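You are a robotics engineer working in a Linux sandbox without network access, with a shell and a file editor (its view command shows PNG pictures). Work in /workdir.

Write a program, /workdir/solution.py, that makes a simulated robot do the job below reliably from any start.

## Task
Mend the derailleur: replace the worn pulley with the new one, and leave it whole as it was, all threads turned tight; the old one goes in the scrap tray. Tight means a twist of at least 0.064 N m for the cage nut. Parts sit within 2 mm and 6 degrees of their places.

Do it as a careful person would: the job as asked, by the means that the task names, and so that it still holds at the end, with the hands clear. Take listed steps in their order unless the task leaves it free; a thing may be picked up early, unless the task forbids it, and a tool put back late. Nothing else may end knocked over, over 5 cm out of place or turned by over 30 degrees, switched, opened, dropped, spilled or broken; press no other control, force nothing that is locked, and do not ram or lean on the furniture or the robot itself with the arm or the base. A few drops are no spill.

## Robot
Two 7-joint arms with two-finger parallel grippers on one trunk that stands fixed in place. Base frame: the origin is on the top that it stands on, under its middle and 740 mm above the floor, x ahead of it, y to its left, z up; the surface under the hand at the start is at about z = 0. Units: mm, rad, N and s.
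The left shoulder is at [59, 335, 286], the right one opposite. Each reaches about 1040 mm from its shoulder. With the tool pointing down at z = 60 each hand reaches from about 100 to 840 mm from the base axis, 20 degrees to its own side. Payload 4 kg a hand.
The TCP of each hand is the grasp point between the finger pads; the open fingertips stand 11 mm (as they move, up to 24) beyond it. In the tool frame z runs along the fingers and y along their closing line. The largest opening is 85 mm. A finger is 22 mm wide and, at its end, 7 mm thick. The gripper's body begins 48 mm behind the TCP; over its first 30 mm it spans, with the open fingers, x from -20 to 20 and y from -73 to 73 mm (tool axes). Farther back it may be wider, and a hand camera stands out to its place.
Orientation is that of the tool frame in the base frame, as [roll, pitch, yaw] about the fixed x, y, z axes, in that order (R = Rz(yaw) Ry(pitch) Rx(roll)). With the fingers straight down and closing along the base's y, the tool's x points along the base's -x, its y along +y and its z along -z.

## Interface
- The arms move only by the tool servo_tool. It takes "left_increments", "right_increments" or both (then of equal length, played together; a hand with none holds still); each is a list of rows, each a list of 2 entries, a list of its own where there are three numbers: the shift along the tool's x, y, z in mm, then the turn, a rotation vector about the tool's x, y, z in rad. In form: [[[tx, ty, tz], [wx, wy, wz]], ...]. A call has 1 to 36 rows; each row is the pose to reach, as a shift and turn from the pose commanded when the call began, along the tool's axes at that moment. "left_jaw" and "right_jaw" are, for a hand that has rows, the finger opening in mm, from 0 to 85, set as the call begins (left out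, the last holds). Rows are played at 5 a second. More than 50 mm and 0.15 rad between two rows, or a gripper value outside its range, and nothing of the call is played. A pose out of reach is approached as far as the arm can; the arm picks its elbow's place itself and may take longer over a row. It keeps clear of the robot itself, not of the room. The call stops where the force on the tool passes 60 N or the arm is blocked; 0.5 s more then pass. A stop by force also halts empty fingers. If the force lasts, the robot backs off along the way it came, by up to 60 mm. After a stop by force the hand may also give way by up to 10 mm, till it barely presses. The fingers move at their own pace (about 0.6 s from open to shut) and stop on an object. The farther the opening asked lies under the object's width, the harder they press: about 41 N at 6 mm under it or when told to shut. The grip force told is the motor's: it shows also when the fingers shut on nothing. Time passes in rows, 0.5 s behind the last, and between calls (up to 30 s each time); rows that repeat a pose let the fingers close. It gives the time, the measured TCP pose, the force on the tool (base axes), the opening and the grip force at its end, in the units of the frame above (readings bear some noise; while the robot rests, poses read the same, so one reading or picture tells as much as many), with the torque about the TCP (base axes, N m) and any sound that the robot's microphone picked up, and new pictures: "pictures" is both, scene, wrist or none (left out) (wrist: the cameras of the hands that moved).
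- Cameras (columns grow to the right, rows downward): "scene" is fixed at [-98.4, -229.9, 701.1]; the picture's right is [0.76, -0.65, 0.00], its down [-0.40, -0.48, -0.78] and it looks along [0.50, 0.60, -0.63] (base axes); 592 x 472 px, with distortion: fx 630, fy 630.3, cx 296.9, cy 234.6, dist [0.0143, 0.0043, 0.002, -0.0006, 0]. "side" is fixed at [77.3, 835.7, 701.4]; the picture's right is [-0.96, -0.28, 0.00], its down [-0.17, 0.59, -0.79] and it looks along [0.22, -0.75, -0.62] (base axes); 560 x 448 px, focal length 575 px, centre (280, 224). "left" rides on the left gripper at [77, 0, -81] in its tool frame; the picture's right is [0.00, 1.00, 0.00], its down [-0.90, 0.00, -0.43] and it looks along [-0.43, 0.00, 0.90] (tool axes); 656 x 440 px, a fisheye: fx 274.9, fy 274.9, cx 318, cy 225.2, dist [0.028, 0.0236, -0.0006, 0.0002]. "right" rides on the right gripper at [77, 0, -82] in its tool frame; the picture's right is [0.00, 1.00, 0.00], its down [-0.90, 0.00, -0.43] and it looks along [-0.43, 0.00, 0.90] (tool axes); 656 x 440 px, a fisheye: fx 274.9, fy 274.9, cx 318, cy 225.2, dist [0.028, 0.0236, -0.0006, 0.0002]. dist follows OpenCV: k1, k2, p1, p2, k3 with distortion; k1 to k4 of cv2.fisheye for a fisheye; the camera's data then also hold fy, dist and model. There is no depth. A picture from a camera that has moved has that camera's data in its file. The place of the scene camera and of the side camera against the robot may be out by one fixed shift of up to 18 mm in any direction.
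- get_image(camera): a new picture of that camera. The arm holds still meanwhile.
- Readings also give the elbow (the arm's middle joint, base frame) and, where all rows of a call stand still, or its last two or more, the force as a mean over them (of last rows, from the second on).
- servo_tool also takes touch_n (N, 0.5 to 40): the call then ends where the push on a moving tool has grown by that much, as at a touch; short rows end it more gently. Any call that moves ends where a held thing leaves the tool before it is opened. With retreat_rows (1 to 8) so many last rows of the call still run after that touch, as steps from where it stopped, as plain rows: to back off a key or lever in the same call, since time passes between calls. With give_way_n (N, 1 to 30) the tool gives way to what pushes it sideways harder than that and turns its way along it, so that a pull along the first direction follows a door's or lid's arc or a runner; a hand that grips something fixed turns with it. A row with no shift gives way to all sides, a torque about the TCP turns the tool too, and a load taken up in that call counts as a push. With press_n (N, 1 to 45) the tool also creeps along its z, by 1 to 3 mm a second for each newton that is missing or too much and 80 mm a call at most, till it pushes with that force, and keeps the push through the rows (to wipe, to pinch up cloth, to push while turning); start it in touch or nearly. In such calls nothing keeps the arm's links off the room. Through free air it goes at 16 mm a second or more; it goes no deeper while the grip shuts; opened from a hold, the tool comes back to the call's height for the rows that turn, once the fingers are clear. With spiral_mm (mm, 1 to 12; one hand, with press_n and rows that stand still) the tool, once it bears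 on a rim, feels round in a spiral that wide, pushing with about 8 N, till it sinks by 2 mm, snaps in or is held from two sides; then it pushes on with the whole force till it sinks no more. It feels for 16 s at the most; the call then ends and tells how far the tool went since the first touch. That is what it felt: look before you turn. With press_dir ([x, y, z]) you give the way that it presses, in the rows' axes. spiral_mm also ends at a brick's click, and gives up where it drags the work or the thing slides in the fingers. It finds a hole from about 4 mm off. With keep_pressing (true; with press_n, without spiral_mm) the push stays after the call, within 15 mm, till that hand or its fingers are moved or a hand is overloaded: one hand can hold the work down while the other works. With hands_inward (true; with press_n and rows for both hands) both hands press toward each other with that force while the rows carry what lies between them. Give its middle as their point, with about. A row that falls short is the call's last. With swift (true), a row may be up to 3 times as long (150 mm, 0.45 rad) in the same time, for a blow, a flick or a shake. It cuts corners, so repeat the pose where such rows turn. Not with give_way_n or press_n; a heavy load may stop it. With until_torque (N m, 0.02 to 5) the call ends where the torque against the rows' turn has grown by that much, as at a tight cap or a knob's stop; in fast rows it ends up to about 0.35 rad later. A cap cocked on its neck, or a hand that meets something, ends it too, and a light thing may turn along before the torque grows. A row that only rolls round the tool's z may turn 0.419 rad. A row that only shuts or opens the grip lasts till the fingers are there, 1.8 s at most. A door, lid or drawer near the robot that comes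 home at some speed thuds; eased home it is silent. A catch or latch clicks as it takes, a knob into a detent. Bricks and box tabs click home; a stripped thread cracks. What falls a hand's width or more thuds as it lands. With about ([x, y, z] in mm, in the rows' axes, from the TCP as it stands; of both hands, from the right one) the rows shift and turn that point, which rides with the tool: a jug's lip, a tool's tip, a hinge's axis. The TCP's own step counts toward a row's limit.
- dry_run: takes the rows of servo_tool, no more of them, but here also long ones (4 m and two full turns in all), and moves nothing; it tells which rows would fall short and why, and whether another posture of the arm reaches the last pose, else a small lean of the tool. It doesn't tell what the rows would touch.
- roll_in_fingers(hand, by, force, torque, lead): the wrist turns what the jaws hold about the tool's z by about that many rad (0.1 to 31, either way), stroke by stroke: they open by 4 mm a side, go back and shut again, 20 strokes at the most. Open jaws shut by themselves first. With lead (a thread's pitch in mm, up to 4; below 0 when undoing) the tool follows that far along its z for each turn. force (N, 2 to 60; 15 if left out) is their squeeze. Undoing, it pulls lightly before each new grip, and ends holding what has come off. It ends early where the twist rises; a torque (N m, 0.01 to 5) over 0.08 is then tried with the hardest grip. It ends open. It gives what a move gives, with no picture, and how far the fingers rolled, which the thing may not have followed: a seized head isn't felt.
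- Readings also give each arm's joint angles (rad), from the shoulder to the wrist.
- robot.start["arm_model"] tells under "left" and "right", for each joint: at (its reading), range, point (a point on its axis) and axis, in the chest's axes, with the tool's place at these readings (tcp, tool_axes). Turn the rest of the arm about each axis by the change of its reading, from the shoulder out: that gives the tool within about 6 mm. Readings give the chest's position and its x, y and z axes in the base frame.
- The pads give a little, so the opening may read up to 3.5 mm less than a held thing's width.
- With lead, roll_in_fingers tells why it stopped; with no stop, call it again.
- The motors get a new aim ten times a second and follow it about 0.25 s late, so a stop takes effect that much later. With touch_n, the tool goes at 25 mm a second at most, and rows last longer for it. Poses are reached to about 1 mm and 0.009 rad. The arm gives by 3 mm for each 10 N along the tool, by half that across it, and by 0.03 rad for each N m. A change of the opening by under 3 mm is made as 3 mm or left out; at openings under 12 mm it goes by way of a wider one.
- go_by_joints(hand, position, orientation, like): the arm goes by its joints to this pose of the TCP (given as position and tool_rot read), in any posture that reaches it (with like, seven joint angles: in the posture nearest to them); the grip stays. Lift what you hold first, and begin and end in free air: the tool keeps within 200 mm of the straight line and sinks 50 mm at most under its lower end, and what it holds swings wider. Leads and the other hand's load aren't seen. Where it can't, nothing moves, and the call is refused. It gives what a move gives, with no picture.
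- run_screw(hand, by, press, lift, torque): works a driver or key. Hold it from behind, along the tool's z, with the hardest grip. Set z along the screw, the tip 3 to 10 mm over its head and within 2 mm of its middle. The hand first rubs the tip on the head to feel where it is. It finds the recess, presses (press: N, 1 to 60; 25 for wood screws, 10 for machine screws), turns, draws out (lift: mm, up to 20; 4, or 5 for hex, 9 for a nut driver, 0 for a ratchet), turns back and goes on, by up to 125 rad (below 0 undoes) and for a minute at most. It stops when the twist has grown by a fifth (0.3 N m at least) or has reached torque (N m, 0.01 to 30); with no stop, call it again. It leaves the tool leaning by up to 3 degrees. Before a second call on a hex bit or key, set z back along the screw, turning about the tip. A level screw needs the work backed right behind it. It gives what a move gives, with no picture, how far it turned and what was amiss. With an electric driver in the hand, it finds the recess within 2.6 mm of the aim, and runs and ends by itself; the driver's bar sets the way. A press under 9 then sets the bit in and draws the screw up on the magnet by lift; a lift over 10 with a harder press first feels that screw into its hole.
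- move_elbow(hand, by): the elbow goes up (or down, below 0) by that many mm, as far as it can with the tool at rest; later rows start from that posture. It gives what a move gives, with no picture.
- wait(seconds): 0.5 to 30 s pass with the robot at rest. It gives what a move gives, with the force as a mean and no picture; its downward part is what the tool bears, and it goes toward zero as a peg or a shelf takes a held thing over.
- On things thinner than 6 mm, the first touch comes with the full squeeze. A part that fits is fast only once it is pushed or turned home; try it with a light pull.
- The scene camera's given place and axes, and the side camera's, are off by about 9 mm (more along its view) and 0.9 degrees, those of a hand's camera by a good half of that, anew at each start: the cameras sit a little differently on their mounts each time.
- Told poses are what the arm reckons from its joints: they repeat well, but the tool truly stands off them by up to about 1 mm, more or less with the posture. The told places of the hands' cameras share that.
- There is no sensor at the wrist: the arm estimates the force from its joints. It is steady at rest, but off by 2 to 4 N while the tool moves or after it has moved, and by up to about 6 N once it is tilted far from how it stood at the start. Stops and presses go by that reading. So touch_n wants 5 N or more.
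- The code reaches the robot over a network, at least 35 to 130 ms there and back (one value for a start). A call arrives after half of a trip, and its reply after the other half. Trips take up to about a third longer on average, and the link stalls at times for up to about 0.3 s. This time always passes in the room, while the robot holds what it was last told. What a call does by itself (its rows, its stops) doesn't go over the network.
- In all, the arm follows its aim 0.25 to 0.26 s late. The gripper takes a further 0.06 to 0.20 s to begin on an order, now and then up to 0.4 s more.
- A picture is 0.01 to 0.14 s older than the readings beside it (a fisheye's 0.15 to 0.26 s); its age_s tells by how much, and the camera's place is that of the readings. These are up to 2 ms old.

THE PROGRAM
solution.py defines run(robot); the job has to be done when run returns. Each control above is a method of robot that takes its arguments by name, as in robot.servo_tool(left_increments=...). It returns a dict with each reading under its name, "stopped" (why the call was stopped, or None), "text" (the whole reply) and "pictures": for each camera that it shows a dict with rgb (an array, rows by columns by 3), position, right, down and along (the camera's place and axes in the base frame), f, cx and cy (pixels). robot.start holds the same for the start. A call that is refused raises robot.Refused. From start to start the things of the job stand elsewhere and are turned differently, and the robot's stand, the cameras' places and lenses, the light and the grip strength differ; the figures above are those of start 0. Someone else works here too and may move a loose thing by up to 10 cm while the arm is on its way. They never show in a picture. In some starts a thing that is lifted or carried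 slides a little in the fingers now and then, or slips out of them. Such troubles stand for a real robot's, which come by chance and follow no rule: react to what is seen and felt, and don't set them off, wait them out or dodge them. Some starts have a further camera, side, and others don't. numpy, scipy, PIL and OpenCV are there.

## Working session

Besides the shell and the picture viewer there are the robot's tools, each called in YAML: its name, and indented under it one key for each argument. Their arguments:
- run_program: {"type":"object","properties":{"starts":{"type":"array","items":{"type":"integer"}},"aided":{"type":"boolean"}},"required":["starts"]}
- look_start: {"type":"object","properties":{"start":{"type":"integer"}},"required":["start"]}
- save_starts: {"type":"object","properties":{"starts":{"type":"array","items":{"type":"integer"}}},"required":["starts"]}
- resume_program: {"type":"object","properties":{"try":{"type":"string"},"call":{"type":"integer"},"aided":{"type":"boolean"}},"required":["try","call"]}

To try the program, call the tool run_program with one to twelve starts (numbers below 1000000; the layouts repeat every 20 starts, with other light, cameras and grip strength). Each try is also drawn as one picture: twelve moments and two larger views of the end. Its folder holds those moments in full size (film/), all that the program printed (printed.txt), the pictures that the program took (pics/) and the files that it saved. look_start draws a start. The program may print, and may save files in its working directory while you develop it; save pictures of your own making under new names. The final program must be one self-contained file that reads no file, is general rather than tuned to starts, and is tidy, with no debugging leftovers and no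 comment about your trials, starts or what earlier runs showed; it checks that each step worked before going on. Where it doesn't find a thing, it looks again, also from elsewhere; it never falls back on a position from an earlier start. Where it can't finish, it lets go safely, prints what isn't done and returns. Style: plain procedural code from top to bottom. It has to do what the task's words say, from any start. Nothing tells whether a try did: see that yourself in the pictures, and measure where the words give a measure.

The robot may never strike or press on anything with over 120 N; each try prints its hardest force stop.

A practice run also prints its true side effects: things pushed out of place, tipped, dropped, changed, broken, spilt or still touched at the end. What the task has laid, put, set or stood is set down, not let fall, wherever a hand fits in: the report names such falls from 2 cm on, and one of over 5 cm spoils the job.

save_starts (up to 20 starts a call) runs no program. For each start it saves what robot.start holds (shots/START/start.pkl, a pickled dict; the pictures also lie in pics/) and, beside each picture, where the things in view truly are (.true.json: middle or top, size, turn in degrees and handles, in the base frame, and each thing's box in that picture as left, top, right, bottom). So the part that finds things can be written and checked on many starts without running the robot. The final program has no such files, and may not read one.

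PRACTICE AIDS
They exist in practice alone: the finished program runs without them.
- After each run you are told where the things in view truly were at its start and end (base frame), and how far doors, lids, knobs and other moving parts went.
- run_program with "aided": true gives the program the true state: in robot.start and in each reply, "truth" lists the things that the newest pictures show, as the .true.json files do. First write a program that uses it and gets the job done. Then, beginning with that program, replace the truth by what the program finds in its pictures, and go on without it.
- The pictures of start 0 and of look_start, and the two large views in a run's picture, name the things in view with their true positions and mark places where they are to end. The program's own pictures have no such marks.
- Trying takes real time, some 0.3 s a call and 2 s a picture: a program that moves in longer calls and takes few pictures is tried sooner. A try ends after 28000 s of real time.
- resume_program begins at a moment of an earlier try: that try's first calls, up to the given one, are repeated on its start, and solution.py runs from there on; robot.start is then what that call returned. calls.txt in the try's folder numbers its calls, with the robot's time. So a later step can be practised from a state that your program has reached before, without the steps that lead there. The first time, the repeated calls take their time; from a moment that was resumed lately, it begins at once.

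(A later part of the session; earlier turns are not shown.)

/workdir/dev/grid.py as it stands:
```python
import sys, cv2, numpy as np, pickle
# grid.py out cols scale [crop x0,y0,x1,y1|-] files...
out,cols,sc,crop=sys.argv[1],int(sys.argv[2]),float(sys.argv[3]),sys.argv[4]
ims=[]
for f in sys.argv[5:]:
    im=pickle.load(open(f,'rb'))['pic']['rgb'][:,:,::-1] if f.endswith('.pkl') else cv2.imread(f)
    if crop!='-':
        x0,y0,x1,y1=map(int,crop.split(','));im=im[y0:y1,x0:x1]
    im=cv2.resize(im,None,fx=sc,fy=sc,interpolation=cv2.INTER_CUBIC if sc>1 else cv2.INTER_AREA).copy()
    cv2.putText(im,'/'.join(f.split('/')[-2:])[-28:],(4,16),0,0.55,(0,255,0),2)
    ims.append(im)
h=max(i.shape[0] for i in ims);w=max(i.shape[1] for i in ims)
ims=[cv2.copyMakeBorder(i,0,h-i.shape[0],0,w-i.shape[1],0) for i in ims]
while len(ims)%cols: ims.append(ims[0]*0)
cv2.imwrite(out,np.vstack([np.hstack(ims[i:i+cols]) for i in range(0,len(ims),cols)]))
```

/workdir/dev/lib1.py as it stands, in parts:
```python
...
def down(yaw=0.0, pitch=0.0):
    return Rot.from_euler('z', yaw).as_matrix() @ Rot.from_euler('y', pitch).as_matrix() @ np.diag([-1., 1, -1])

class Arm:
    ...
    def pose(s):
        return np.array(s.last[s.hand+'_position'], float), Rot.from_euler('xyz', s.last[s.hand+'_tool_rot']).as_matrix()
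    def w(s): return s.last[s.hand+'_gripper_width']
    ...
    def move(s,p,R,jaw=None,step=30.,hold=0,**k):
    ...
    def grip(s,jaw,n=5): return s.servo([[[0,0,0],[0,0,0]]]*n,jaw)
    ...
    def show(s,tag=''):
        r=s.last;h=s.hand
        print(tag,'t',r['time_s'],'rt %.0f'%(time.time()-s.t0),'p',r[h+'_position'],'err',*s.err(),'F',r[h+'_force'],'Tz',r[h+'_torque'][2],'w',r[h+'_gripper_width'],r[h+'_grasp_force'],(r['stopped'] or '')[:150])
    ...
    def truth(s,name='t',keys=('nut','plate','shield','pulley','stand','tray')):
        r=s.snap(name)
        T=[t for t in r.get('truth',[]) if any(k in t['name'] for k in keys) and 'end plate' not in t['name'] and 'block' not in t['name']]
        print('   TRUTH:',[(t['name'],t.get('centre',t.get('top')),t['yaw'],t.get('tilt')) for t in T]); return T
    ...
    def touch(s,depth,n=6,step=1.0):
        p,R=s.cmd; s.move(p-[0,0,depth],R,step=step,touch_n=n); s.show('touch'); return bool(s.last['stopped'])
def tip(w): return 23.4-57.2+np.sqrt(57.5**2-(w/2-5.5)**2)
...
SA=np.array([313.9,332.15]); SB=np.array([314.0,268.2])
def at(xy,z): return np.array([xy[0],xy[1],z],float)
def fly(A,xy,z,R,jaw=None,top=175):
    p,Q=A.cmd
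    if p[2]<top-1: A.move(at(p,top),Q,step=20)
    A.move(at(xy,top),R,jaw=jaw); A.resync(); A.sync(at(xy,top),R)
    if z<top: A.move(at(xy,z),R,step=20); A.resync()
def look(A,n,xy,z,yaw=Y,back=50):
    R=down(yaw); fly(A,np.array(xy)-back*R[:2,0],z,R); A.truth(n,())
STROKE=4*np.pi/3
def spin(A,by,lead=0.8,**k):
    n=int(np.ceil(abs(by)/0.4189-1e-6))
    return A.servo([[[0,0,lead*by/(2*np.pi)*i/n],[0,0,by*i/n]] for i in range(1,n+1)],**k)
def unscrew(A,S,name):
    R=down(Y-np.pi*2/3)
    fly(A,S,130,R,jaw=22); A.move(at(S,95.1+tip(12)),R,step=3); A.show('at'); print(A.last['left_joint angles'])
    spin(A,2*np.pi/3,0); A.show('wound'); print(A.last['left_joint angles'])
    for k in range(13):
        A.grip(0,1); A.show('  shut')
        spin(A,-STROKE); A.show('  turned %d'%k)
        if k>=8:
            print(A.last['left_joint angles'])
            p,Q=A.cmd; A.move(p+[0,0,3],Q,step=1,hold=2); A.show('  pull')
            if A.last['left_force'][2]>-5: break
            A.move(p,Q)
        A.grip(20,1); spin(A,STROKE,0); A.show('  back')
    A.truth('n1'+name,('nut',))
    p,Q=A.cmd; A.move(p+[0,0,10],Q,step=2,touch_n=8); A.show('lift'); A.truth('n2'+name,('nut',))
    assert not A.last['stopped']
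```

```bash
cd /workdir; head -22 runs/007_start0/printed.txt | cut -c1-200
```

```text
at t 9.8 rt 6 p [313.5, 332.1, 118.8] err [-0.4, -0.0, 0.0] [-1.0, 1.0, -1.0] F [-0.8, 1.1, 0.8] Tz 0.12 w 21.6 0.1 
[0.03, 0.216, 0.052, 2.379, -0.024, 0.548, 0.567]
wound t 11.7 rt 7 p [314.6, 332.2, 118.9] err [0.7, 0.1, 0.1] [-4.0, -5.0, -2.0] F [-0.3, 0.3, -0.8] Tz -0.08 w 21.6 0.1 
[-0.993, 0.661, -1.405, 2.351, 0.894, 0.888, 1.588]
  shut t 12.8 rt 11 p [314.4, 332.6, 118.8] err [0.5, 0.5, 0.0] [-0.0, -3.0, -5.0] F [0.2, 1.4, -0.6] Tz -0.04 w 12.0 40.3 
  turned 0 t 16.4 rt 29 p [314.2, 331.7, 119.2] err [0.3, -0.4, -0.1] [0.0, -2.0, 2.0] F [0.2, -0.9, -0.7] Tz 0.04 w 12.0 40.6 
  back t 20.8 rt 33 p [313.7, 331.9, 119.4] err [-0.2, -0.2, 0.1] [-1.0, -5.0, -2.0] F [-1.1, 1.0, -0.3] Tz 0.1 w 20.0 0.0 
  shut t 21.7 rt 36 p [313.8, 332.2, 119.4] err [-0.1, 0.1, 0.1] [1.0, -4.0, -2.0] F [-0.6, 2.8, 0.6] Tz 0.1 w 12.0 40.6 
  turned 1 t 25.3 rt 54 p [313.9, 332.5, 119.8] err [0.0, 0.4, -0.1] [-2.0, -2.0, 2.0] F [-1.1, 2.2, 0.3] Tz -0.05 w 12.0 41.4 
  back t 29.7 rt 58 p [314.0, 332.6, 119.7] err [0.1, 0.5, -0.2] [1.0, -2.0, -2.0] F [-1.9, -0.2, 0.2] Tz 0.04 w 20.0 0.1 
  shut t 30.8 rt 61 p [313.8, 332.2, 119.5] err [-0.1, 0.1, -0.4] [0.0, -2.0, -0.0] F [-0.5, 0.7, 0.4] Tz 0.04 w 12.0 40.7 
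  turned 2 t 34.4 rt 81 p [313.9, 332.3, 119.9] err [0.0, 0.2, -0.5] [-2.0, -4.0, 0.0] F [-0.8, 1.3, -0.7] Tz 0.01 w 12.0 40.7 
  back t 39.1 rt 85 p [314.4, 332.3, 120.0] err [0.5, 0.2, -0.4] [-3.0, -5.0, -5.0] F [-0.5, 0.7, 1.0] Tz 0.0 w 20.0 0.0 
  shut t 40.0 rt 88 p [313.6, 332.0, 119.9] err [-0.3, -0.1, -0.5] [6.0, 1.0, -4.0] F [-1.3, 2.3, 1.0] Tz 0.04 w 12.0 40.1 
  turned 3 t 43.6 rt 104 p [314.3, 332.5, 120.4] err [0.4, 0.4, -0.5] [3.0, -2.0, 9.0] F [-0.4, 5.0, 0.1] Tz 0.08 w 12.0 40.7 
  back t 48.6 rt 108 p [313.2, 332.1, 120.5] err [-0.7, -0.0, -0.4] [-1.0, -1.0, -3.0] F [-0.4, 1.1, -1.5] Tz 0.05 w 20.0 0.1 
  shut t 49.7 rt 111 p [313.6, 332.4, 120.9] err [-0.3, 0.2, -0.0] [-0.0, -0.0, -2.0] F [0.0, 2.3, -1.0] Tz 0.06 w 12.0 41.0 
  turned 4 t 53.2 rt 128 p [313.9, 332.5, 121.4] err [0.0, 0.4, -0.1] [2.0, -4.0, 3.0] F [-1.1, 2.1, -0.1] Tz 0.11 w 12.0 41.5 
  back t 57.9 rt 132 p [313.7, 331.7, 121.0] err [-0.2, -0.4, -0.5] [2.0, -2.0, -5.0] F [-0.7, 1.3, 0.4] Tz -0.01 w 20.0 0.0 
  shut t 58.8 rt 135 p [314.3, 332.5, 121.1] err [0.4, 0.4, -0.4] [1.0, -3.0, 6.0] F [-0.7, 1.8, 0.0] Tz 0.1 w 12.0 40.6 
  turned 5 t 62.5 rt 151 p [314.0, 331.7, 121.3] err [0.1, -0.4, -0.7] [-0.0, -2.0, -1.0] F [-1.0, 1.7, -0.1] Tz -0.04 w 12.0 40.3 
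  back t 67.1 rt 155 p [314.5, 331.4, 121.7] err [0.6, -0.8, -0.3] [-8.0, -2.0, -4.0] F [-1.1, 1.3, -0.2] Tz 0.1 w 20.0 0.1 
```

```bash
cd /workdir; python3 - <<'E'
s=open('dev/lib1.py').read()
s=s.replace("R=down(Y-np.pi*2/3)","R=down(Y-np.pi/3)").replace("A.grip(0,1); A.show('  shut')","A.grip(0,1)").replace("; A.show('  back')","").replace("spin(A,-STROKE); A.show('  turned %d'%k)","spin(A,-STROKE); A.show('  turned %d'%k); print(A.last['left_joint angles'])")
open('dev/lib1.py','w').write(s)
E
cat dev/lib1.py > solution.py; cat >> solution.py <<'E'

def park(A,xy,name):
    R=down(Y)
    fly(A,xy,9+tip(12)+10,R); A.truth('n3'+name,('nut',))
    A.touch(14); A.grip(24,1); A.show('open'); A.truth('n4'+name,('nut',))
def run(robot):
    A=Arm(robot); R=down(Y)
    park(A,(287,452),'A')
    unscrew(A,SB,'B')
    park(A,(287,392),'B')
    M=(SA+SB)/2
    look(A,'p0',M,150)
    fly(A,M,130,R,jaw=26); A.move(at(M,87.5+tip(16)),R,step=3); A.show('at'); A.grip(0,1); A.show('grip'); A.truth('p1',('plate',))
    A.move(at(M,130),R,step=1.5,touch_n=10); A.show('lift'); A.truth('p2',('plate','shield'))
    assert not A.last['stopped']
    fly(A,(392,451),17+tip(16)+6,R); A.truth('p3',('plate',))
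    A.touch(14); A.grip(26,1); A.show('open'); A.truth('p4',('plate',))
    look(A,'p5',(392,451),60); look(A,'p6',(287,420),60); look(A,'s0',SA,140); look(A,'s1',SB,140,back=77)
    fly(A,SA,116,R,jaw=30); A.touch(14); A.truth('s2',('shield',))
E
```

```text
(no output)
```

resume_program:
  try: "007_start0"
  call: 53
  aided: true

```text
start 0: the program ran to its end; ended at 299 s after 135 calls; force stops 0; side effects: dr worn is still touched; picture: runs/008_start0/film.png
truly, at the start (base frame, mm): dust shield middle [315.0, 332.0, 88.0], turned -90.0 degrees; pulley middle [205.0, 180.0, 21.0], turned -90.0 degrees; dust shield middle [315.0, 268.0, 88.0], turned -90.0 degrees; pulley middle [315.0, 268.0, 82.0], turned -90.0 degrees; outer cage plate middle [315.0, 300.0, 92.0], turned -90.0 degrees; cage nut middle [315.0, 332.0, 98.0], turned -90.0 degrees; cage nut middle [315.0, 268.0, 98.0], turned -90.0 degrees; worn pulley middle [315.0, 332.0, 82.0], turned -90.0 degrees; scrap tray top [325.0, 142.0, 13.0], turned -90.0 degrees; pedal cage frame middle [385.0, -5.0, 65.0], turned -90.0 degrees; tread block middle [390.0, -102.0, 53.0], turned -90.0 degrees; tread block middle [310.0, -102.0, 53.0], turned -90.0 degrees; outer end plate middle [315.0, -5.0, 20.0], turned -90.0 degrees; derailleur leaflet middle [560.0, 312.0, 133.0], turned -90.0 degrees; chrome barrel middle [245.0, -102.0, 52.0], turned -90.0 degrees; black dust cap middle [248.0, -5.0, 22.0], turned -90.0 degrees
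truly, at the end (base frame, mm): dust shield middle [315.0, 331.0, 88.0], turned -90.0 degrees; pulley middle [205.0, 179.0, 21.0], turned -90.0 degrees; dust shield middle [314.0, 267.0, 88.0], turned -90.0 degrees; pulley middle [314.0, 267.0, 82.0], turned -90.0 degrees; outer cage plate middle [393.0, 450.0, 20.0], turned -90.0 degrees; cage nut middle [288.0, 452.0, 14.0], turned 150.0 degrees; cage nut middle [288.0, 392.0, 14.0], turned -150.0 degrees; worn pulley middle [315.0, 331.0, 82.0], turned -90.0 degrees; scrap tray top [325.0, 142.0, 13.0], turned -90.0 degrees; derailleur stand middle [315.0, 295.0, 56.0], turned -90.0 degrees; derailleur board middle [300.0, 300.0, 11.0], turned -90.0 degrees; scrap tray middle [325.0, 142.0, 22.0], turned -90.0 degrees; derailleur leaflet middle [560.0, 312.0, 133.0], turned -90.0 degrees; pedal cage frame middle [385.0, -5.0, 65.0], turned -90.0 degrees; tread block middle [390.0, -102.0, 53.0], turned -90.0 degrees; tread block middle [310.0, -102.0, 53.0], turned -90.0 degrees
.7 
   TRUTH: [('cage nut', [287.0, 452.0, 14.0], 150.0, 0), ('cage nut', [314.0, 268.0, 106.0], -90.0, 1)]
lift t 210.6 rt 274 p [313.8, 268.0, 136.5] err [-0.2, -0.2, -0.1] [-0.0, 3.0, 0.0] F [-0.1, 1.1, -0.7] Tz 0.02 w 12.0 39.9 
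   TRUTH: [('cage nut', [287.0, 452.0, 14.0], 150.0, 0), ('cage nut', [314.0, 268.0, 116.0], -90.0, 1)]
   TRUTH: [('cage nut', [287.0, 452.0, 14.0], 150.0, 0), ('cage nut', [288.0, 392.0, 22.0], -150.0, 1)]
touch t 223.6 rt 291 p [287.7, 392.1, 33.7] err [0.0, 0.0, 0.0] [0.0, 0.0, 0.0] F [-1.8, 1.7, 0.5] Tz 0.11 w 12.0 40.8 stopped in row 13 (left hand): the force on the tool changed by as much as was asked; the commanded pose now lies on the row's line, as far along as t
open t 224.5 rt 292 p [287.7, 392.1, 33.7] err [0.0, 0.0, 0.0] [0.0, 0.0, 0.0] F [-1.7, 1.6, 0.1] Tz 0.11 w 24.0 0.1 
   TRUTH: [('cage nut', [287.0, 452.0, 14.0], 150.0, 0), ('cage nut', [288.0, 392.0, 14.0], -150.0, 0)]
   TRUTH: []
at t 238.9 rt 301 p [314.4, 300.3, 110.8] err [0.4, 0.1, -0.3] [-3.0, -0.0, 2.0] F [-1.3, 1.7, -0.6] Tz 0.08 w 27.2 0.0 
grip t 239.9 rt 305 p [314.3, 300.3, 110.7] err [0.4, 0.1, -0.4] [-3.0, -0.0, 2.0] F [-1.6, 1.6, -0.4] Tz 0.02 w 15.9 40.7 
   TRUTH: [('outer cage plate', [315.0, 299.0, 92.0], -90.0, 0)]
lift t 244.1 rt 318 p [313.9, 300.5, 129.8] err [-0.1, 0.3, -0.2] [-3.0, -0.0, 2.0] F [-1.5, 0.8, -1.4] Tz -0.1 w 15.9 40.8 
   TRUTH: [('dust shield', [315.0, 331.0, 88.0], -90.0, 0), ('dust shield', [314.0, 267.0, 88.0], -90.0, 0), ('outer cage plate', [315.0, 300.0, 111.0], -90.0, 0)]
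   TRUTH: [('outer cage plate', [393.0, 450.0, 27.0], -90.0, 0)]
touch t 256.9 rt 338 p [391.8, 450.8, 39.3] err [0.0, 0.0, 0.0] [0.0, 0.0, 0.0] F [-0.1, -0.8, -0.5] Tz 0.12 w 15.9 41.0 stopped in row 11 (left hand): the force on the tool changed by as much as was asked; the commanded pose now lies on the row's line, as far along as t
open t 257.9 rt 340 p [391.8, 450.8, 39.2] err [0.0, 0.0, -0.1] [0.0, 0.0, 0.0] F [-0.1, -0.6, -0.9] Tz 0.12 w 25.6 0.0 
   TRUTH: [('outer cage plate', [393.0, 450.0, 20.0], -90.0, 0)]
   TRUTH: []
   TRUTH: []
   TRUTH: []
   TRUTH: []
touch t 298.4 rt 367 p [314.2, 332.4, 108.4] err [0.0, 0.0, 0.0] [0.0, 0.0, 0.0] F [-1.2, 1.4, 0.4] Tz -0.05 w 29.6 0.0 stopped in row 11 (left hand): the force on the tool changed by as much as was asked; the commanded pose now lies on the row's line, as far along as t
   TRUTH: [('dust shield', [315.0, 331.0, 88.0], -90.0, 1), ('dust shield', [314.0, 267.0, 88.0], -90.0, 0)]
```

```bash
cd /workdir; head -20 runs/008_start0/printed.txt | cut -c1-150; R=runs/008_start0; tail -1 $R/calls.txt; python3 dev/grid.py dev/o1.png 3 2.2 170,100,470,340 $R/{n2B,n4A,p1,p2,p5,p6,s0,s1,s2}.pkl
```

```text
   TRUTH: [('cage nut', [288.0, 452.0, 22.0], 150.0, 0), ('cage nut', [315.0, 268.0, 98.0], -90.0, 0)]
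touch t 119.7 rt 15 p [286.9, 451.7, 34.5] err [0.0, 0.0, 0.0] [0.0, 0.0, 0.0] F [-0.8, 1.1, 0.3] Tz 0.07 w 12.0 40.6 stopped in row 12 (left hand): t
open t 120.7 rt 16 p [286.8, 451.7, 34.4] err [-0.1, 0.0, -0.1] [0.0, 0.0, 0.0] F [-0.6, 1.0, -0.4] Tz 0.07 w 24.0 0.0 
   TRUTH: [('cage nut', [287.0, 452.0, 14.0], 150.0, 0), ('cage nut', [315.0, 268.0, 98.0], -90.0, 0)]
at t 129.5 rt 21 p [313.9, 268.1, 118.7] err [-0.1, -0.1, -0.1] [0.0, 0.0, -1.0] F [-0.2, 1.9, -0.1] Tz 0.14 w 21.2 0.0 
[0.721, 0.248, 0.581, 2.374, -0.25, 0.574, -0.464]
wound t 131.5 rt 22 p [314.1, 267.6, 118.5] err [0.1, -0.6, -0.3] [-0.0, -0.0, -3.0] F [-0.8, 0.1, 0.2] Tz 0.04 w 21.2 0.0 
[-0.492, 0.374, -0.908, 2.334, 0.506, 0.634, 0.773]
  turned 0 t 136.0 rt 43 p [313.8, 267.9, 119.1] err [-0.2, -0.3, -0.2] [1.0, -1.0, 4.0] F [-1.6, 2.1, 0.0] Tz 0.13 w 12.0 41.2 
[1.29, 0.621, 1.527, 2.388, -0.826, 0.913, -1.812]
  turned 1 t 144.8 rt 67 p [313.5, 267.9, 119.9] err [-0.5, -0.3, 0.0] [-4.0, -1.0, 5.0] F [-1.5, 4.8, -0.9] Tz 0.0 w 12.0 40.2 
[1.292, 0.621, 1.532, 2.389, -0.829, 0.916, -1.806]
  turned 2 t 153.8 rt 92 p [313.9, 267.5, 120.3] err [-0.1, -0.7, -0.1] [-3.0, -3.0, 7.0] F [-3.0, 2.4, 0.3] Tz 0.04 w 12.0 41.1 
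[1.293, 0.618, 1.532, 2.386, -0.822, 0.918, -1.817]
  turned 3 t 162.5 rt 118 p [313.9, 267.6, 121.0] err [-0.1, -0.6, 0.1] [-6.0, -3.0, 5.0] F [-4.4, 2.2, -0.3] Tz 0.11 w 12.0 41.2 
[1.292, 0.613, 1.531, 2.386, -0.819, 0.915, -1.815]
  turned 4 t 171.2 rt 146 p [314.5, 267.2, 121.2] err [0.5, -1.0, -0.3] [-4.0, 0.0, 0.0] F [-1.8, -1.0, 0.0] Tz 0.02 w 12.0 40.4 
[1.29, 0.611, 1.525, 2.382, -0.815, 0.915, -1.82]
  turned 5 t 180.3 rt 173 p [313.7, 267.3, 121.7] err [-0.3, -0.9, -0.3] [-4.0, -4.0, 9.0] F [-4.0, 2.0, -0.1] Tz 0.04 w 12.0 40.7 
[1.297, 0.609, 1.532, 2.386, -0.815, 0.913, -1.826]
188 299.5 s get_image
```

View /workdir/dev/o1.png

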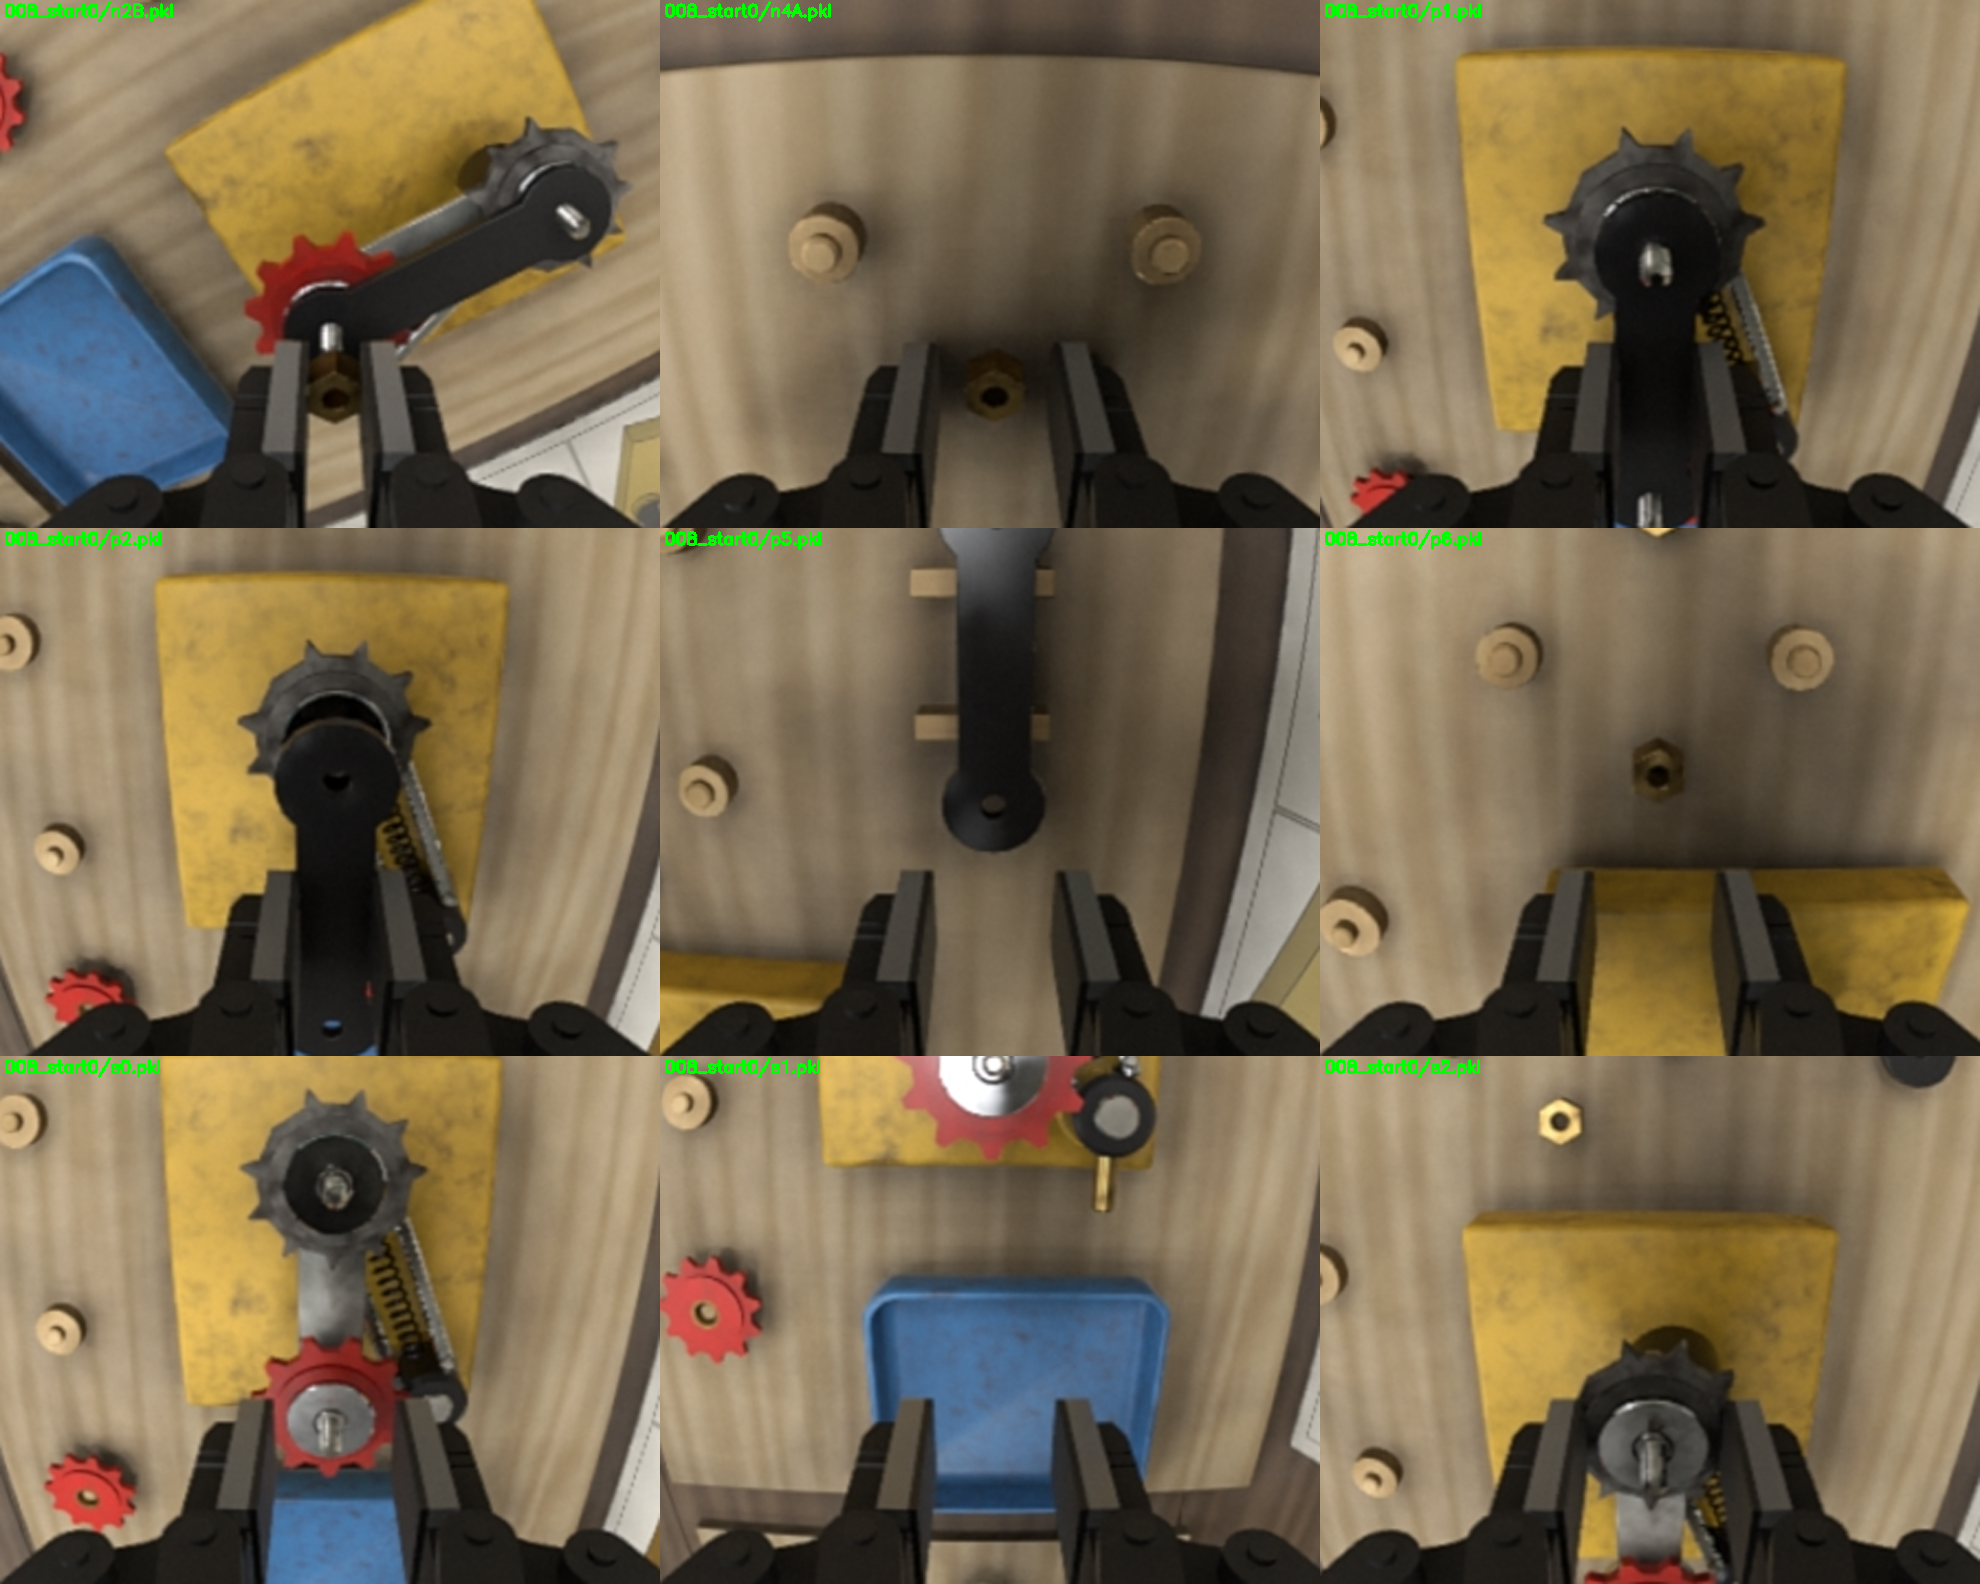

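```bash
cd /workdir; cat dev/lib1.py > solution.py; cat >> solution.py <<'E'

def run(robot):
    A=Arm(robot); R=down(Y)
    A.move(at(SA,85.6+0.3+tip(24)),R); A.show('at'); A.grip(0,1); A.show('grip')
    A.move(at(SA,131),R,step=1.5,touch_n=10); A.show('lift'); A.truth('s3',('shield',))
    assert not A.last['stopped'] and A.w()>20
    fly(A,(352,395),9+tip(24)+8,R); A.truth('s4',('shield',))
    A.touch(14); A.grip(32,1); A.show('open'); A.truth('s5',('shield',))
    look(A,'s6',(352,395),60); look(A,'w0',SA,140)
    fly(A,SA,130,R,jaw=54); A.move(at(SA,78.5+tip(44)),R,step=3,touch_n=8); A.show('at'); A.grip(0,1); A.show('grip')
    A.move(at(SA,130),R,step=1.5,touch_n=10); A.show('lift'); A.truth('w1',('worn','shield'))
    assert not A.last['stopped'] and A.w()>30
    R2=down(-np.pi*0.9)
    fly(A,(325,142),13+tip(44)+10,R2); A.truth('w2',('worn',))
    A.touch(16); A.grip(52,1); A.show('open'); A.truth('w3',('worn',))
    look(A,'w4',SA,140); look(A,'w5',SA,140,back=30)
    N=np.array([204.4,180.4]); az=np.arctan2(N[1]-330,N[0]-60); t=0.2
    Rt=down(az-np.pi,-t); print(Rt[:,2])
    c=at(N,21)-Rt[:,2]*(tip(44)-2)
    fly(A,c[:2],80,Rt,jaw=56); A.show('above'); A.truth('q0',()); A.move(c,Rt,step=4,touch_n=8); A.show('at'); A.grip(0,1); A.show('grip'); A.truth('q1',('pulley',))
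    A.move(c+[0,0,15],Rt,step=1.5,touch_n=10); A.show('lift'); A.truth('q2',('pulley',))
    Rt=down(Y,-t); c=at(SA,102.6+4+3)-Rt[:,2]*(tip(44)-2)
    fly(A,c[:2],c[2]+20,Rt); A.show('high'); A.truth('q3',('pulley',))
    A.move(c,Rt,step=3); A.show('hover'); A.truth('q4',('pulley',))
    A.touch(32); A.truth('q5',('pulley','shield'))
E
```

```text
(no output)
```

resume_program:
  try: "008_start0"
  call: 188
  aided: true

```text
start 0: the program ran to its end; ended at 418 s after 94 calls; force stops 1, the hardest at 72 N; side effects: dr wheel is still touched; picture: runs/009_start0/film.png
truly, at the start (base frame, mm): dust shield middle [315.0, 332.0, 88.0], turned -90.0 degrees; pulley middle [205.0, 180.0, 21.0], turned -90.0 degrees; dust shield middle [315.0, 268.0, 88.0], turned -90.0 degrees; pulley middle [315.0, 268.0, 82.0], turned -90.0 degrees; outer cage plate middle [315.0, 300.0, 92.0], turned -90.0 degrees; cage nut middle [315.0, 332.0, 98.0], turned -90.0 degrees; cage nut middle [315.0, 268.0, 98.0], turned -90.0 degrees; worn pulley middle [315.0, 332.0, 82.0], turned -90.0 degrees; scrap tray top [325.0, 142.0, 13.0], turned -90.0 degrees; pedal cage frame middle [385.0, -5.0, 65.0], turned -90.0 degrees; tread block middle [390.0, -102.0, 53.0], turned -90.0 degrees; tread block middle [310.0, -102.0, 53.0], turned -90.0 degrees; outer end plate middle [315.0, -5.0, 20.0], turned -90.0 degrees; derailleur leaflet middle [560.0, 312.0, 133.0], turned -90.0 degrees; chrome barrel middle [245.0, -102.0, 52.0], turned -90.0 degrees; black dust cap middle [248.0, -5.0, 22.0], turned -90.0 degrees
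truly, at the end (base frame, mm): dust shield middle [353.0, 394.0, 11.0], turned -90.0 degrees; pulley middle [315.0, 332.0, 82.0], turned 46.0 degrees; dust shield middle [314.0, 267.0, 88.0], turned -90.0 degrees; pulley middle [314.0, 267.0, 82.0], turned -90.0 degrees; outer cage plate middle [393.0, 450.0, 20.0], turned -90.0 degrees; cage nut middle [287.0, 452.0, 14.0], turned 150.0 degrees; cage nut middle [288.0, 392.0, 14.0], turned -150.0 degrees; worn pulley middle [325.0, 141.0, 17.0], turned -163.0 degrees; scrap tray top [325.0, 142.0, 13.0], turned -90.0 degrees; derailleur stand middle [314.0, 295.0, 56.0], turned -90.0 degrees; derailleur board middle [300.0, 300.0, 11.0], turned -90.0 degrees; scrap tray middle [325.0, 142.0, 22.0], turned -90.0 degrees; derailleur leaflet middle [560.0, 312.0, 133.0], turned -90.0 degrees; pedal cage frame middle [385.0, -5.0, 65.0], turned -90.0 degrees; tread block middle [390.0, -102.0, 53.0], turned -90.0 degrees; tread block middle [310.0, -102.0, 53.0], turned -90.0 degrees
0.0, 0), ('worn pulley', [314.0, 331.0, 112.0], -91.0, 0)]
   TRUTH: [('worn pulley', [324.0, 141.0, 27.0], -163.0, 0)]
touch t 359.1 rt 88 p [325.1, 141.9, 35.1] err [0.0, 0.0, 0.0] [0.0, 0.0, 0.0] F [-1.1, 0.6, 0.0] Tz 0.1 w 44.0 40.6 stopped in row 12 (left hand): the force on the tool changed by as much as was asked; the commanded pose now lies on the row's line, as far along as t
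open t 360.4 rt 91 p [325.0, 142.0, 35.0] err [-0.1, 0.1, -0.1] [0.0, 0.0, 0.0] F [-1.3, 0.9, -0.2] Tz 0.08 w 52.4 0.2 
   TRUTH: [('worn pulley', [325.0, 141.0, 17.0], -163.0, 0)]
   TRUTH: []
   TRUTH: []
[-0.13797416  0.14294276 -0.98006658]
above t 383.8 rt 104 p [206.3, 177.9, 79.5] err [-0.8, 0.3, -0.5] [3.0, 2.0, -2.0] F [-2.0, 1.4, 0.7] Tz 0.0 w 56.4 0.1 
   TRUTH: []
at t 388.6 rt 107 p [206.9, 177.5, 40.0] err [-0.2, -0.1, 0.1] [2.0, -1.0, -2.0] F [-1.2, 0.3, -0.3] Tz 0.0 w 56.4 0.1 
grip t 390.3 rt 110 p [206.9, 177.6, 40.1] err [-0.2, -0.0, 0.2] [2.0, -1.0, -2.0] F [-1.1, 0.3, -0.1] Tz 0.09 w 43.6 40.5 
   TRUTH: [('pulley', [204.0, 179.0, 21.0], -90.0, 0), ('pulley', [314.0, 267.0, 82.0], -90.0, 0), ('worn pulley', [325.0, 141.0, 17.0], -163.0, 0)]
lift t 394.1 rt 117 p [206.7, 177.3, 55.0] err [-0.4, -0.3, 0.1] [2.0, -1.0, -2.0] F [-1.5, -0.1, -0.1] Tz -0.11 w 43.6 40.7 
   TRUTH: [('pulley', [204.0, 179.0, 36.0], -90.0, 0), ('pulley', [314.0, 267.0, 82.0], -90.0, 0), ('worn pulley', [325.0, 141.0, 17.0], -163.0, 0)]
high t 404.1 rt 125 p [313.6, 336.0, 148.4] err [-0.3, 0.0, -0.1] [-0.0, 0.0, 1.0] F [-0.7, 0.9, -0.4] Tz 0.24 w 43.6 40.2 
   TRUTH: [('pulley', [315.0, 333.0, 129.0], 46.0, 0), ('pulley', [314.0, 267.0, 82.0], -90.0, 0), ('worn pulley', [325.0, 141.0, 17.0], -163.0, 0)]
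hover t 408.1 rt 128 p [313.5, 335.6, 128.4] err [-0.4, -0.4, -0.1] [-0.0, 0.0, 3.0] F [-0.2, 1.8, -0.3] Tz -0.06 w 43.6 40.8 
   TRUTH: [('pulley', [315.0, 332.0, 110.0], 46.0, 0), ('pulley', [314.0, 267.0, 82.0], -90.0, 0), ('worn pulley', [325.0, 141.0, 17.0], -163.0, 0)]
touch t 416.9 rt 142 p [314.1, 335.7, 101.0] err [0.0, 0.0, 0.0] [0.0, 0.0, 0.0] F [-0.7, 0.7, 0.7] Tz 0.1 w 43.6 40.7 stopped in row 31 (left hand): the force on the tool changed by as much as was asked; the commanded pose now lies on the row's line, as far along as t
   TRUTH: [('dust shield', [353.0, 394.0, 11.0], -90.0, 0), ('pulley', [315.0, 332.0, 82.0], 46.0, 0), ('dust shield', [314.0, 267.0, 88.0], -90.0, 0), ('pulley', [314.0, 267.0, 82.0], -90.0, 0), ('worn pulley', [325.0, 141.0, 17.0], -163.0, 0)]
```

```bash
cd /workdir; R=runs/009_start0; head -12 $R/printed.txt | cut -c1-190; tail -1 $R/calls.txt; python3 dev/grid.py dev/o1.png 3 2.2 170,130,470,340 $R/{s3,s6,w0,w1,w3,w4,q1,q3,q5}.pkl
```

```text
at t 300.2 rt 4 p [313.7, 331.8, 109.6] err [-0.2, -0.3, 0.4] [2.0, -0.0, 0.0] F [-0.7, 1.4, -0.4] Tz -0.01 w 29.6 0.1 
grip t 301.2 rt 7 p [314.0, 331.9, 109.8] err [0.1, -0.2, 0.6] [2.0, -0.0, 0.0] F [-0.8, 1.0, 0.5] Tz 0.0 w 22.8 40.8 
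lift t 304.7 rt 15 p [313.4, 331.8, 130.6] err [-0.5, -0.3, -0.4] [2.0, -0.0, 0.0] F [-1.5, 0.9, -1.0] Tz 0.01 w 22.8 41.2 
   TRUTH: [('dust shield', [314.0, 331.0, 108.0], -90.0, 0), ('dust shield', [314.0, 267.0, 88.0], -90.0, 0)]
   TRUTH: [('dust shield', [353.0, 394.0, 18.0], -90.0, 0), ('dust shield', [314.0, 267.0, 88.0], -90.0, 0)]
touch t 317.2 rt 35 p [352.2, 394.9, 32.7] err [0.0, 0.0, 0.0] [0.0, 0.0, 0.0] F [-0.5, 0.5, 0.5] Tz 0.16 w 22.8 41.0 stopped in row 11 (left hand): the force on the tool changed by as much 
open t 318.3 rt 38 p [352.2, 395.0, 32.6] err [0.0, 0.1, -0.1] [2.0, 0.0, -0.0] F [-0.6, 0.5, 0.3] Tz 0.15 w 32.0 0.1 
   TRUTH: [('dust shield', [353.0, 394.0, 11.0], -90.0, 0), ('dust shield', [314.0, 267.0, 88.0], -90.0, 0)]
   TRUTH: []
   TRUTH: []
at t 340.2 rt 62 p [313.6, 332.1, 99.5] err [-0.3, -0.0, -0.3] [2.0, -2.0, -4.0] F [-0.9, 0.8, 0.6] Tz 0.15 w 54.0 0.0 
grip t 341.7 rt 67 p [313.5, 332.1, 99.5] err [-0.4, -0.0, -0.3] [2.0, -4.0, -4.0] F [-0.8, 0.8, 0.4] Tz 0.13 w 44.0 40.9 
282 418.0 s get_image
```

View /workdir/dev/o1.png

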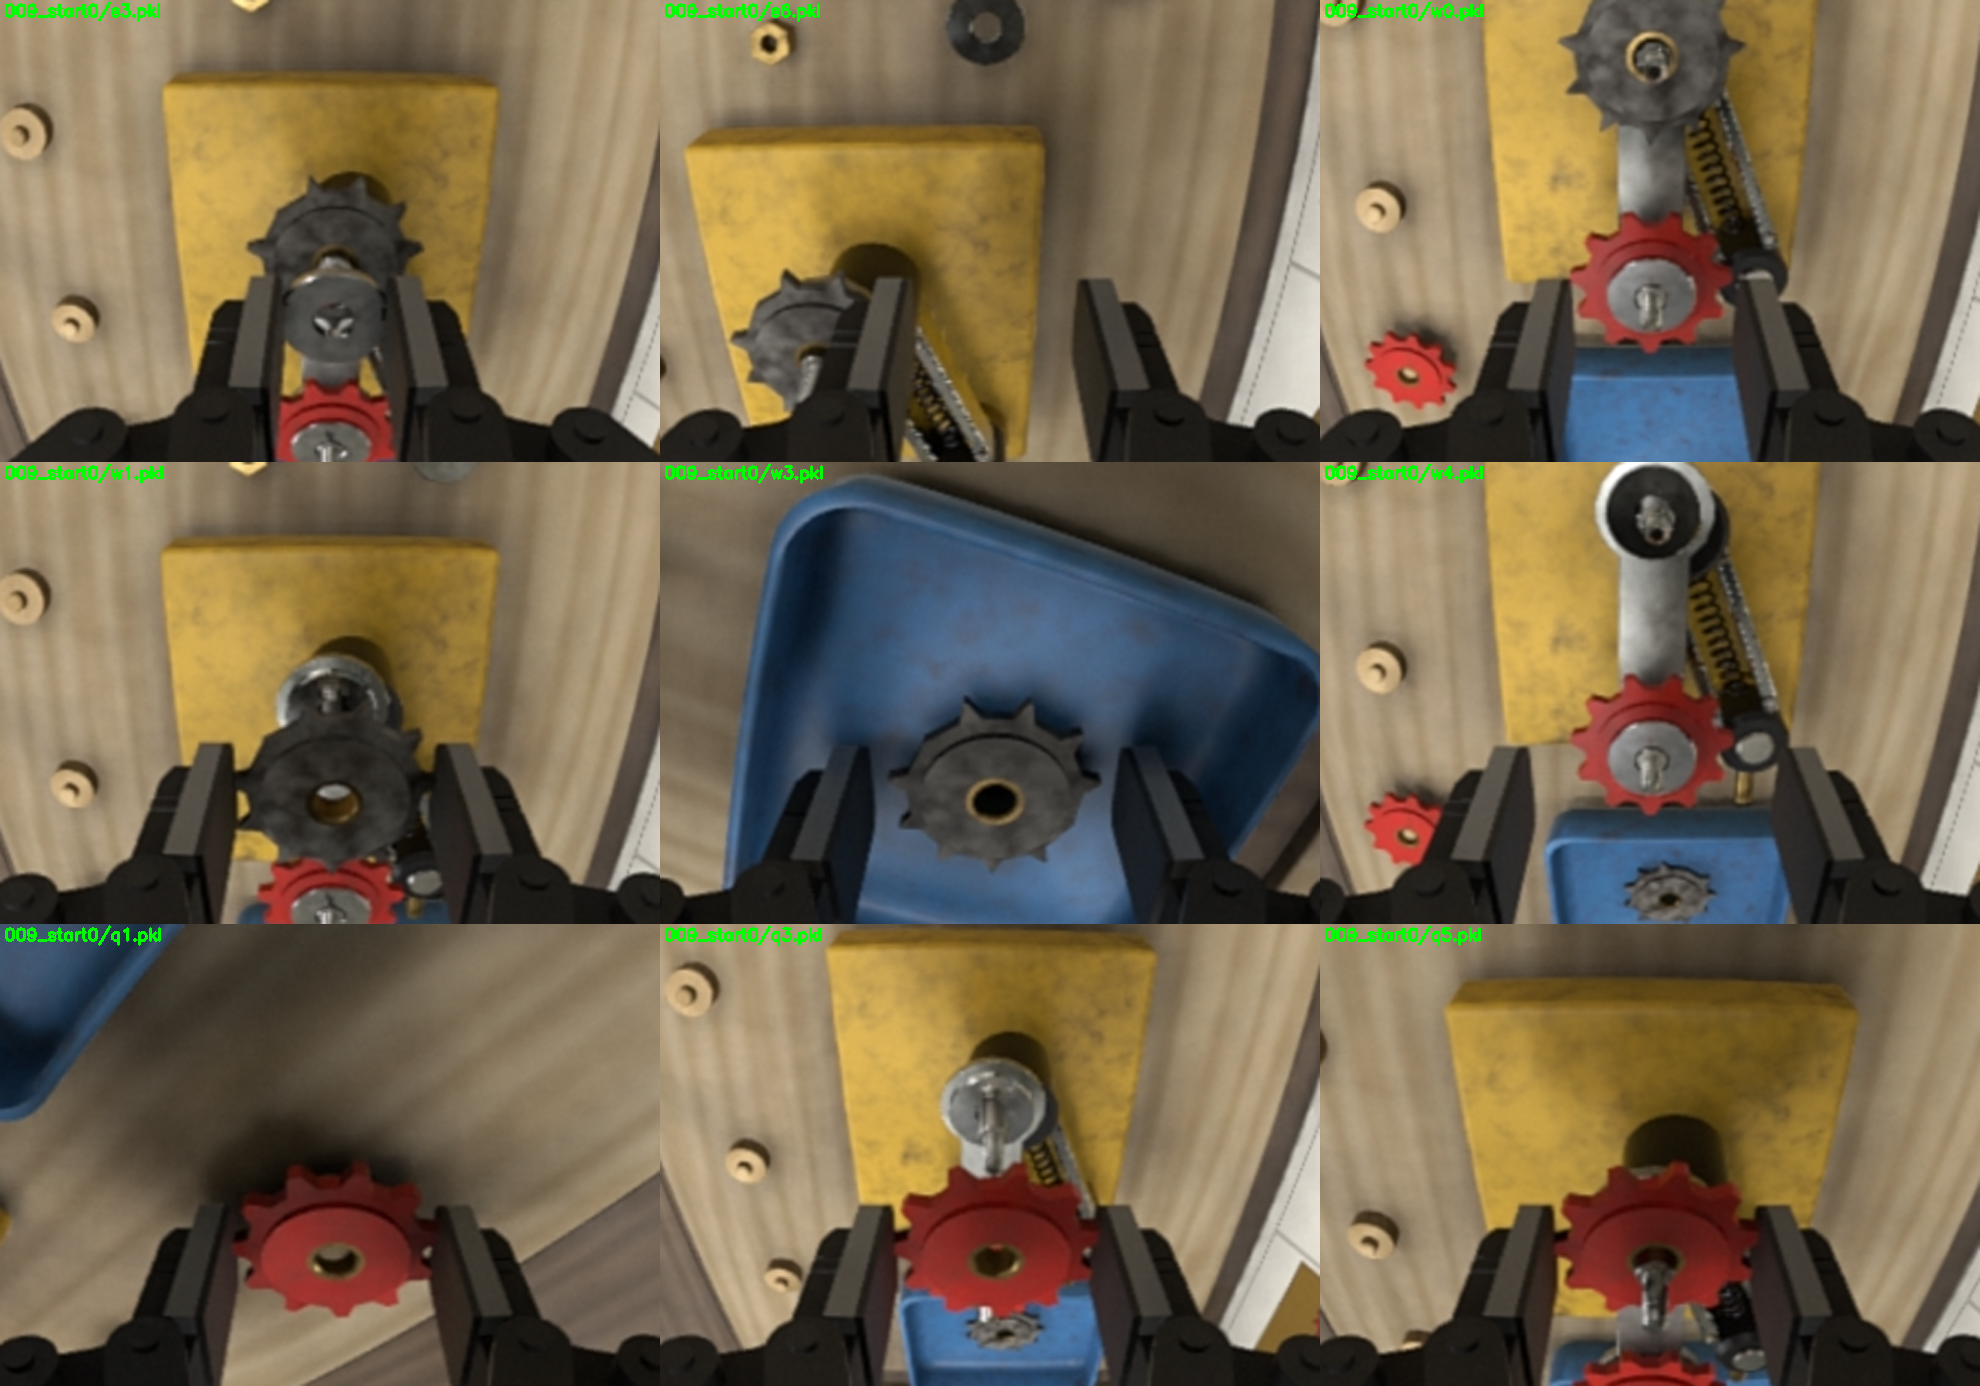

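```bash
cd /workdir; cat dev/lib1.py > solution.py; cat >> solution.py <<'E'

def run(robot):
    A=Arm(robot); R=down(Y)
    A.grip(54,1)
    look(A,'a0',SA,140)
    P=(352.2,394.9)
    fly(A,P,9+tip(32)+6,R,jaw=32); A.touch(10); p=A.pose()[0]; A.move(at(P,p[2]+0.8),R); A.show('at'); A.grip(0,1); A.show('grip')
    fly(A,SA,102.6+tip(23)+4,R); A.truth('a1',('shield',)); A.touch(26); A.truth('a2',('shield',)); A.grip(31,1)
    look(A,'a3',SA,140)
    P=(391.8,450.8)
    fly(A,P,39.3,R,jaw=26); A.grip(0,1); A.show('grip'); M=(SA+SB)/2
    fly(A,M,102.6+tip(16)+2,R); A.truth('a4',('plate',)); A.touch(22); A.truth('a5',('plate',)); A.grip(26,1)
    look(A,'a6',M,140); look(A,'a7',M,140,back=77)
    P=(286.9,451.7)
    fly(A,P,34.3,R,jaw=24); A.grip(0,1); A.show('grip')
    R=down(Y-np.pi/3)
    fly(A,SA,102.6+tip(12)+5,R); A.truth('a8',('nut',)); A.touch(16); A.truth('a9',('nut',))
E
```

```text
(no output)
```

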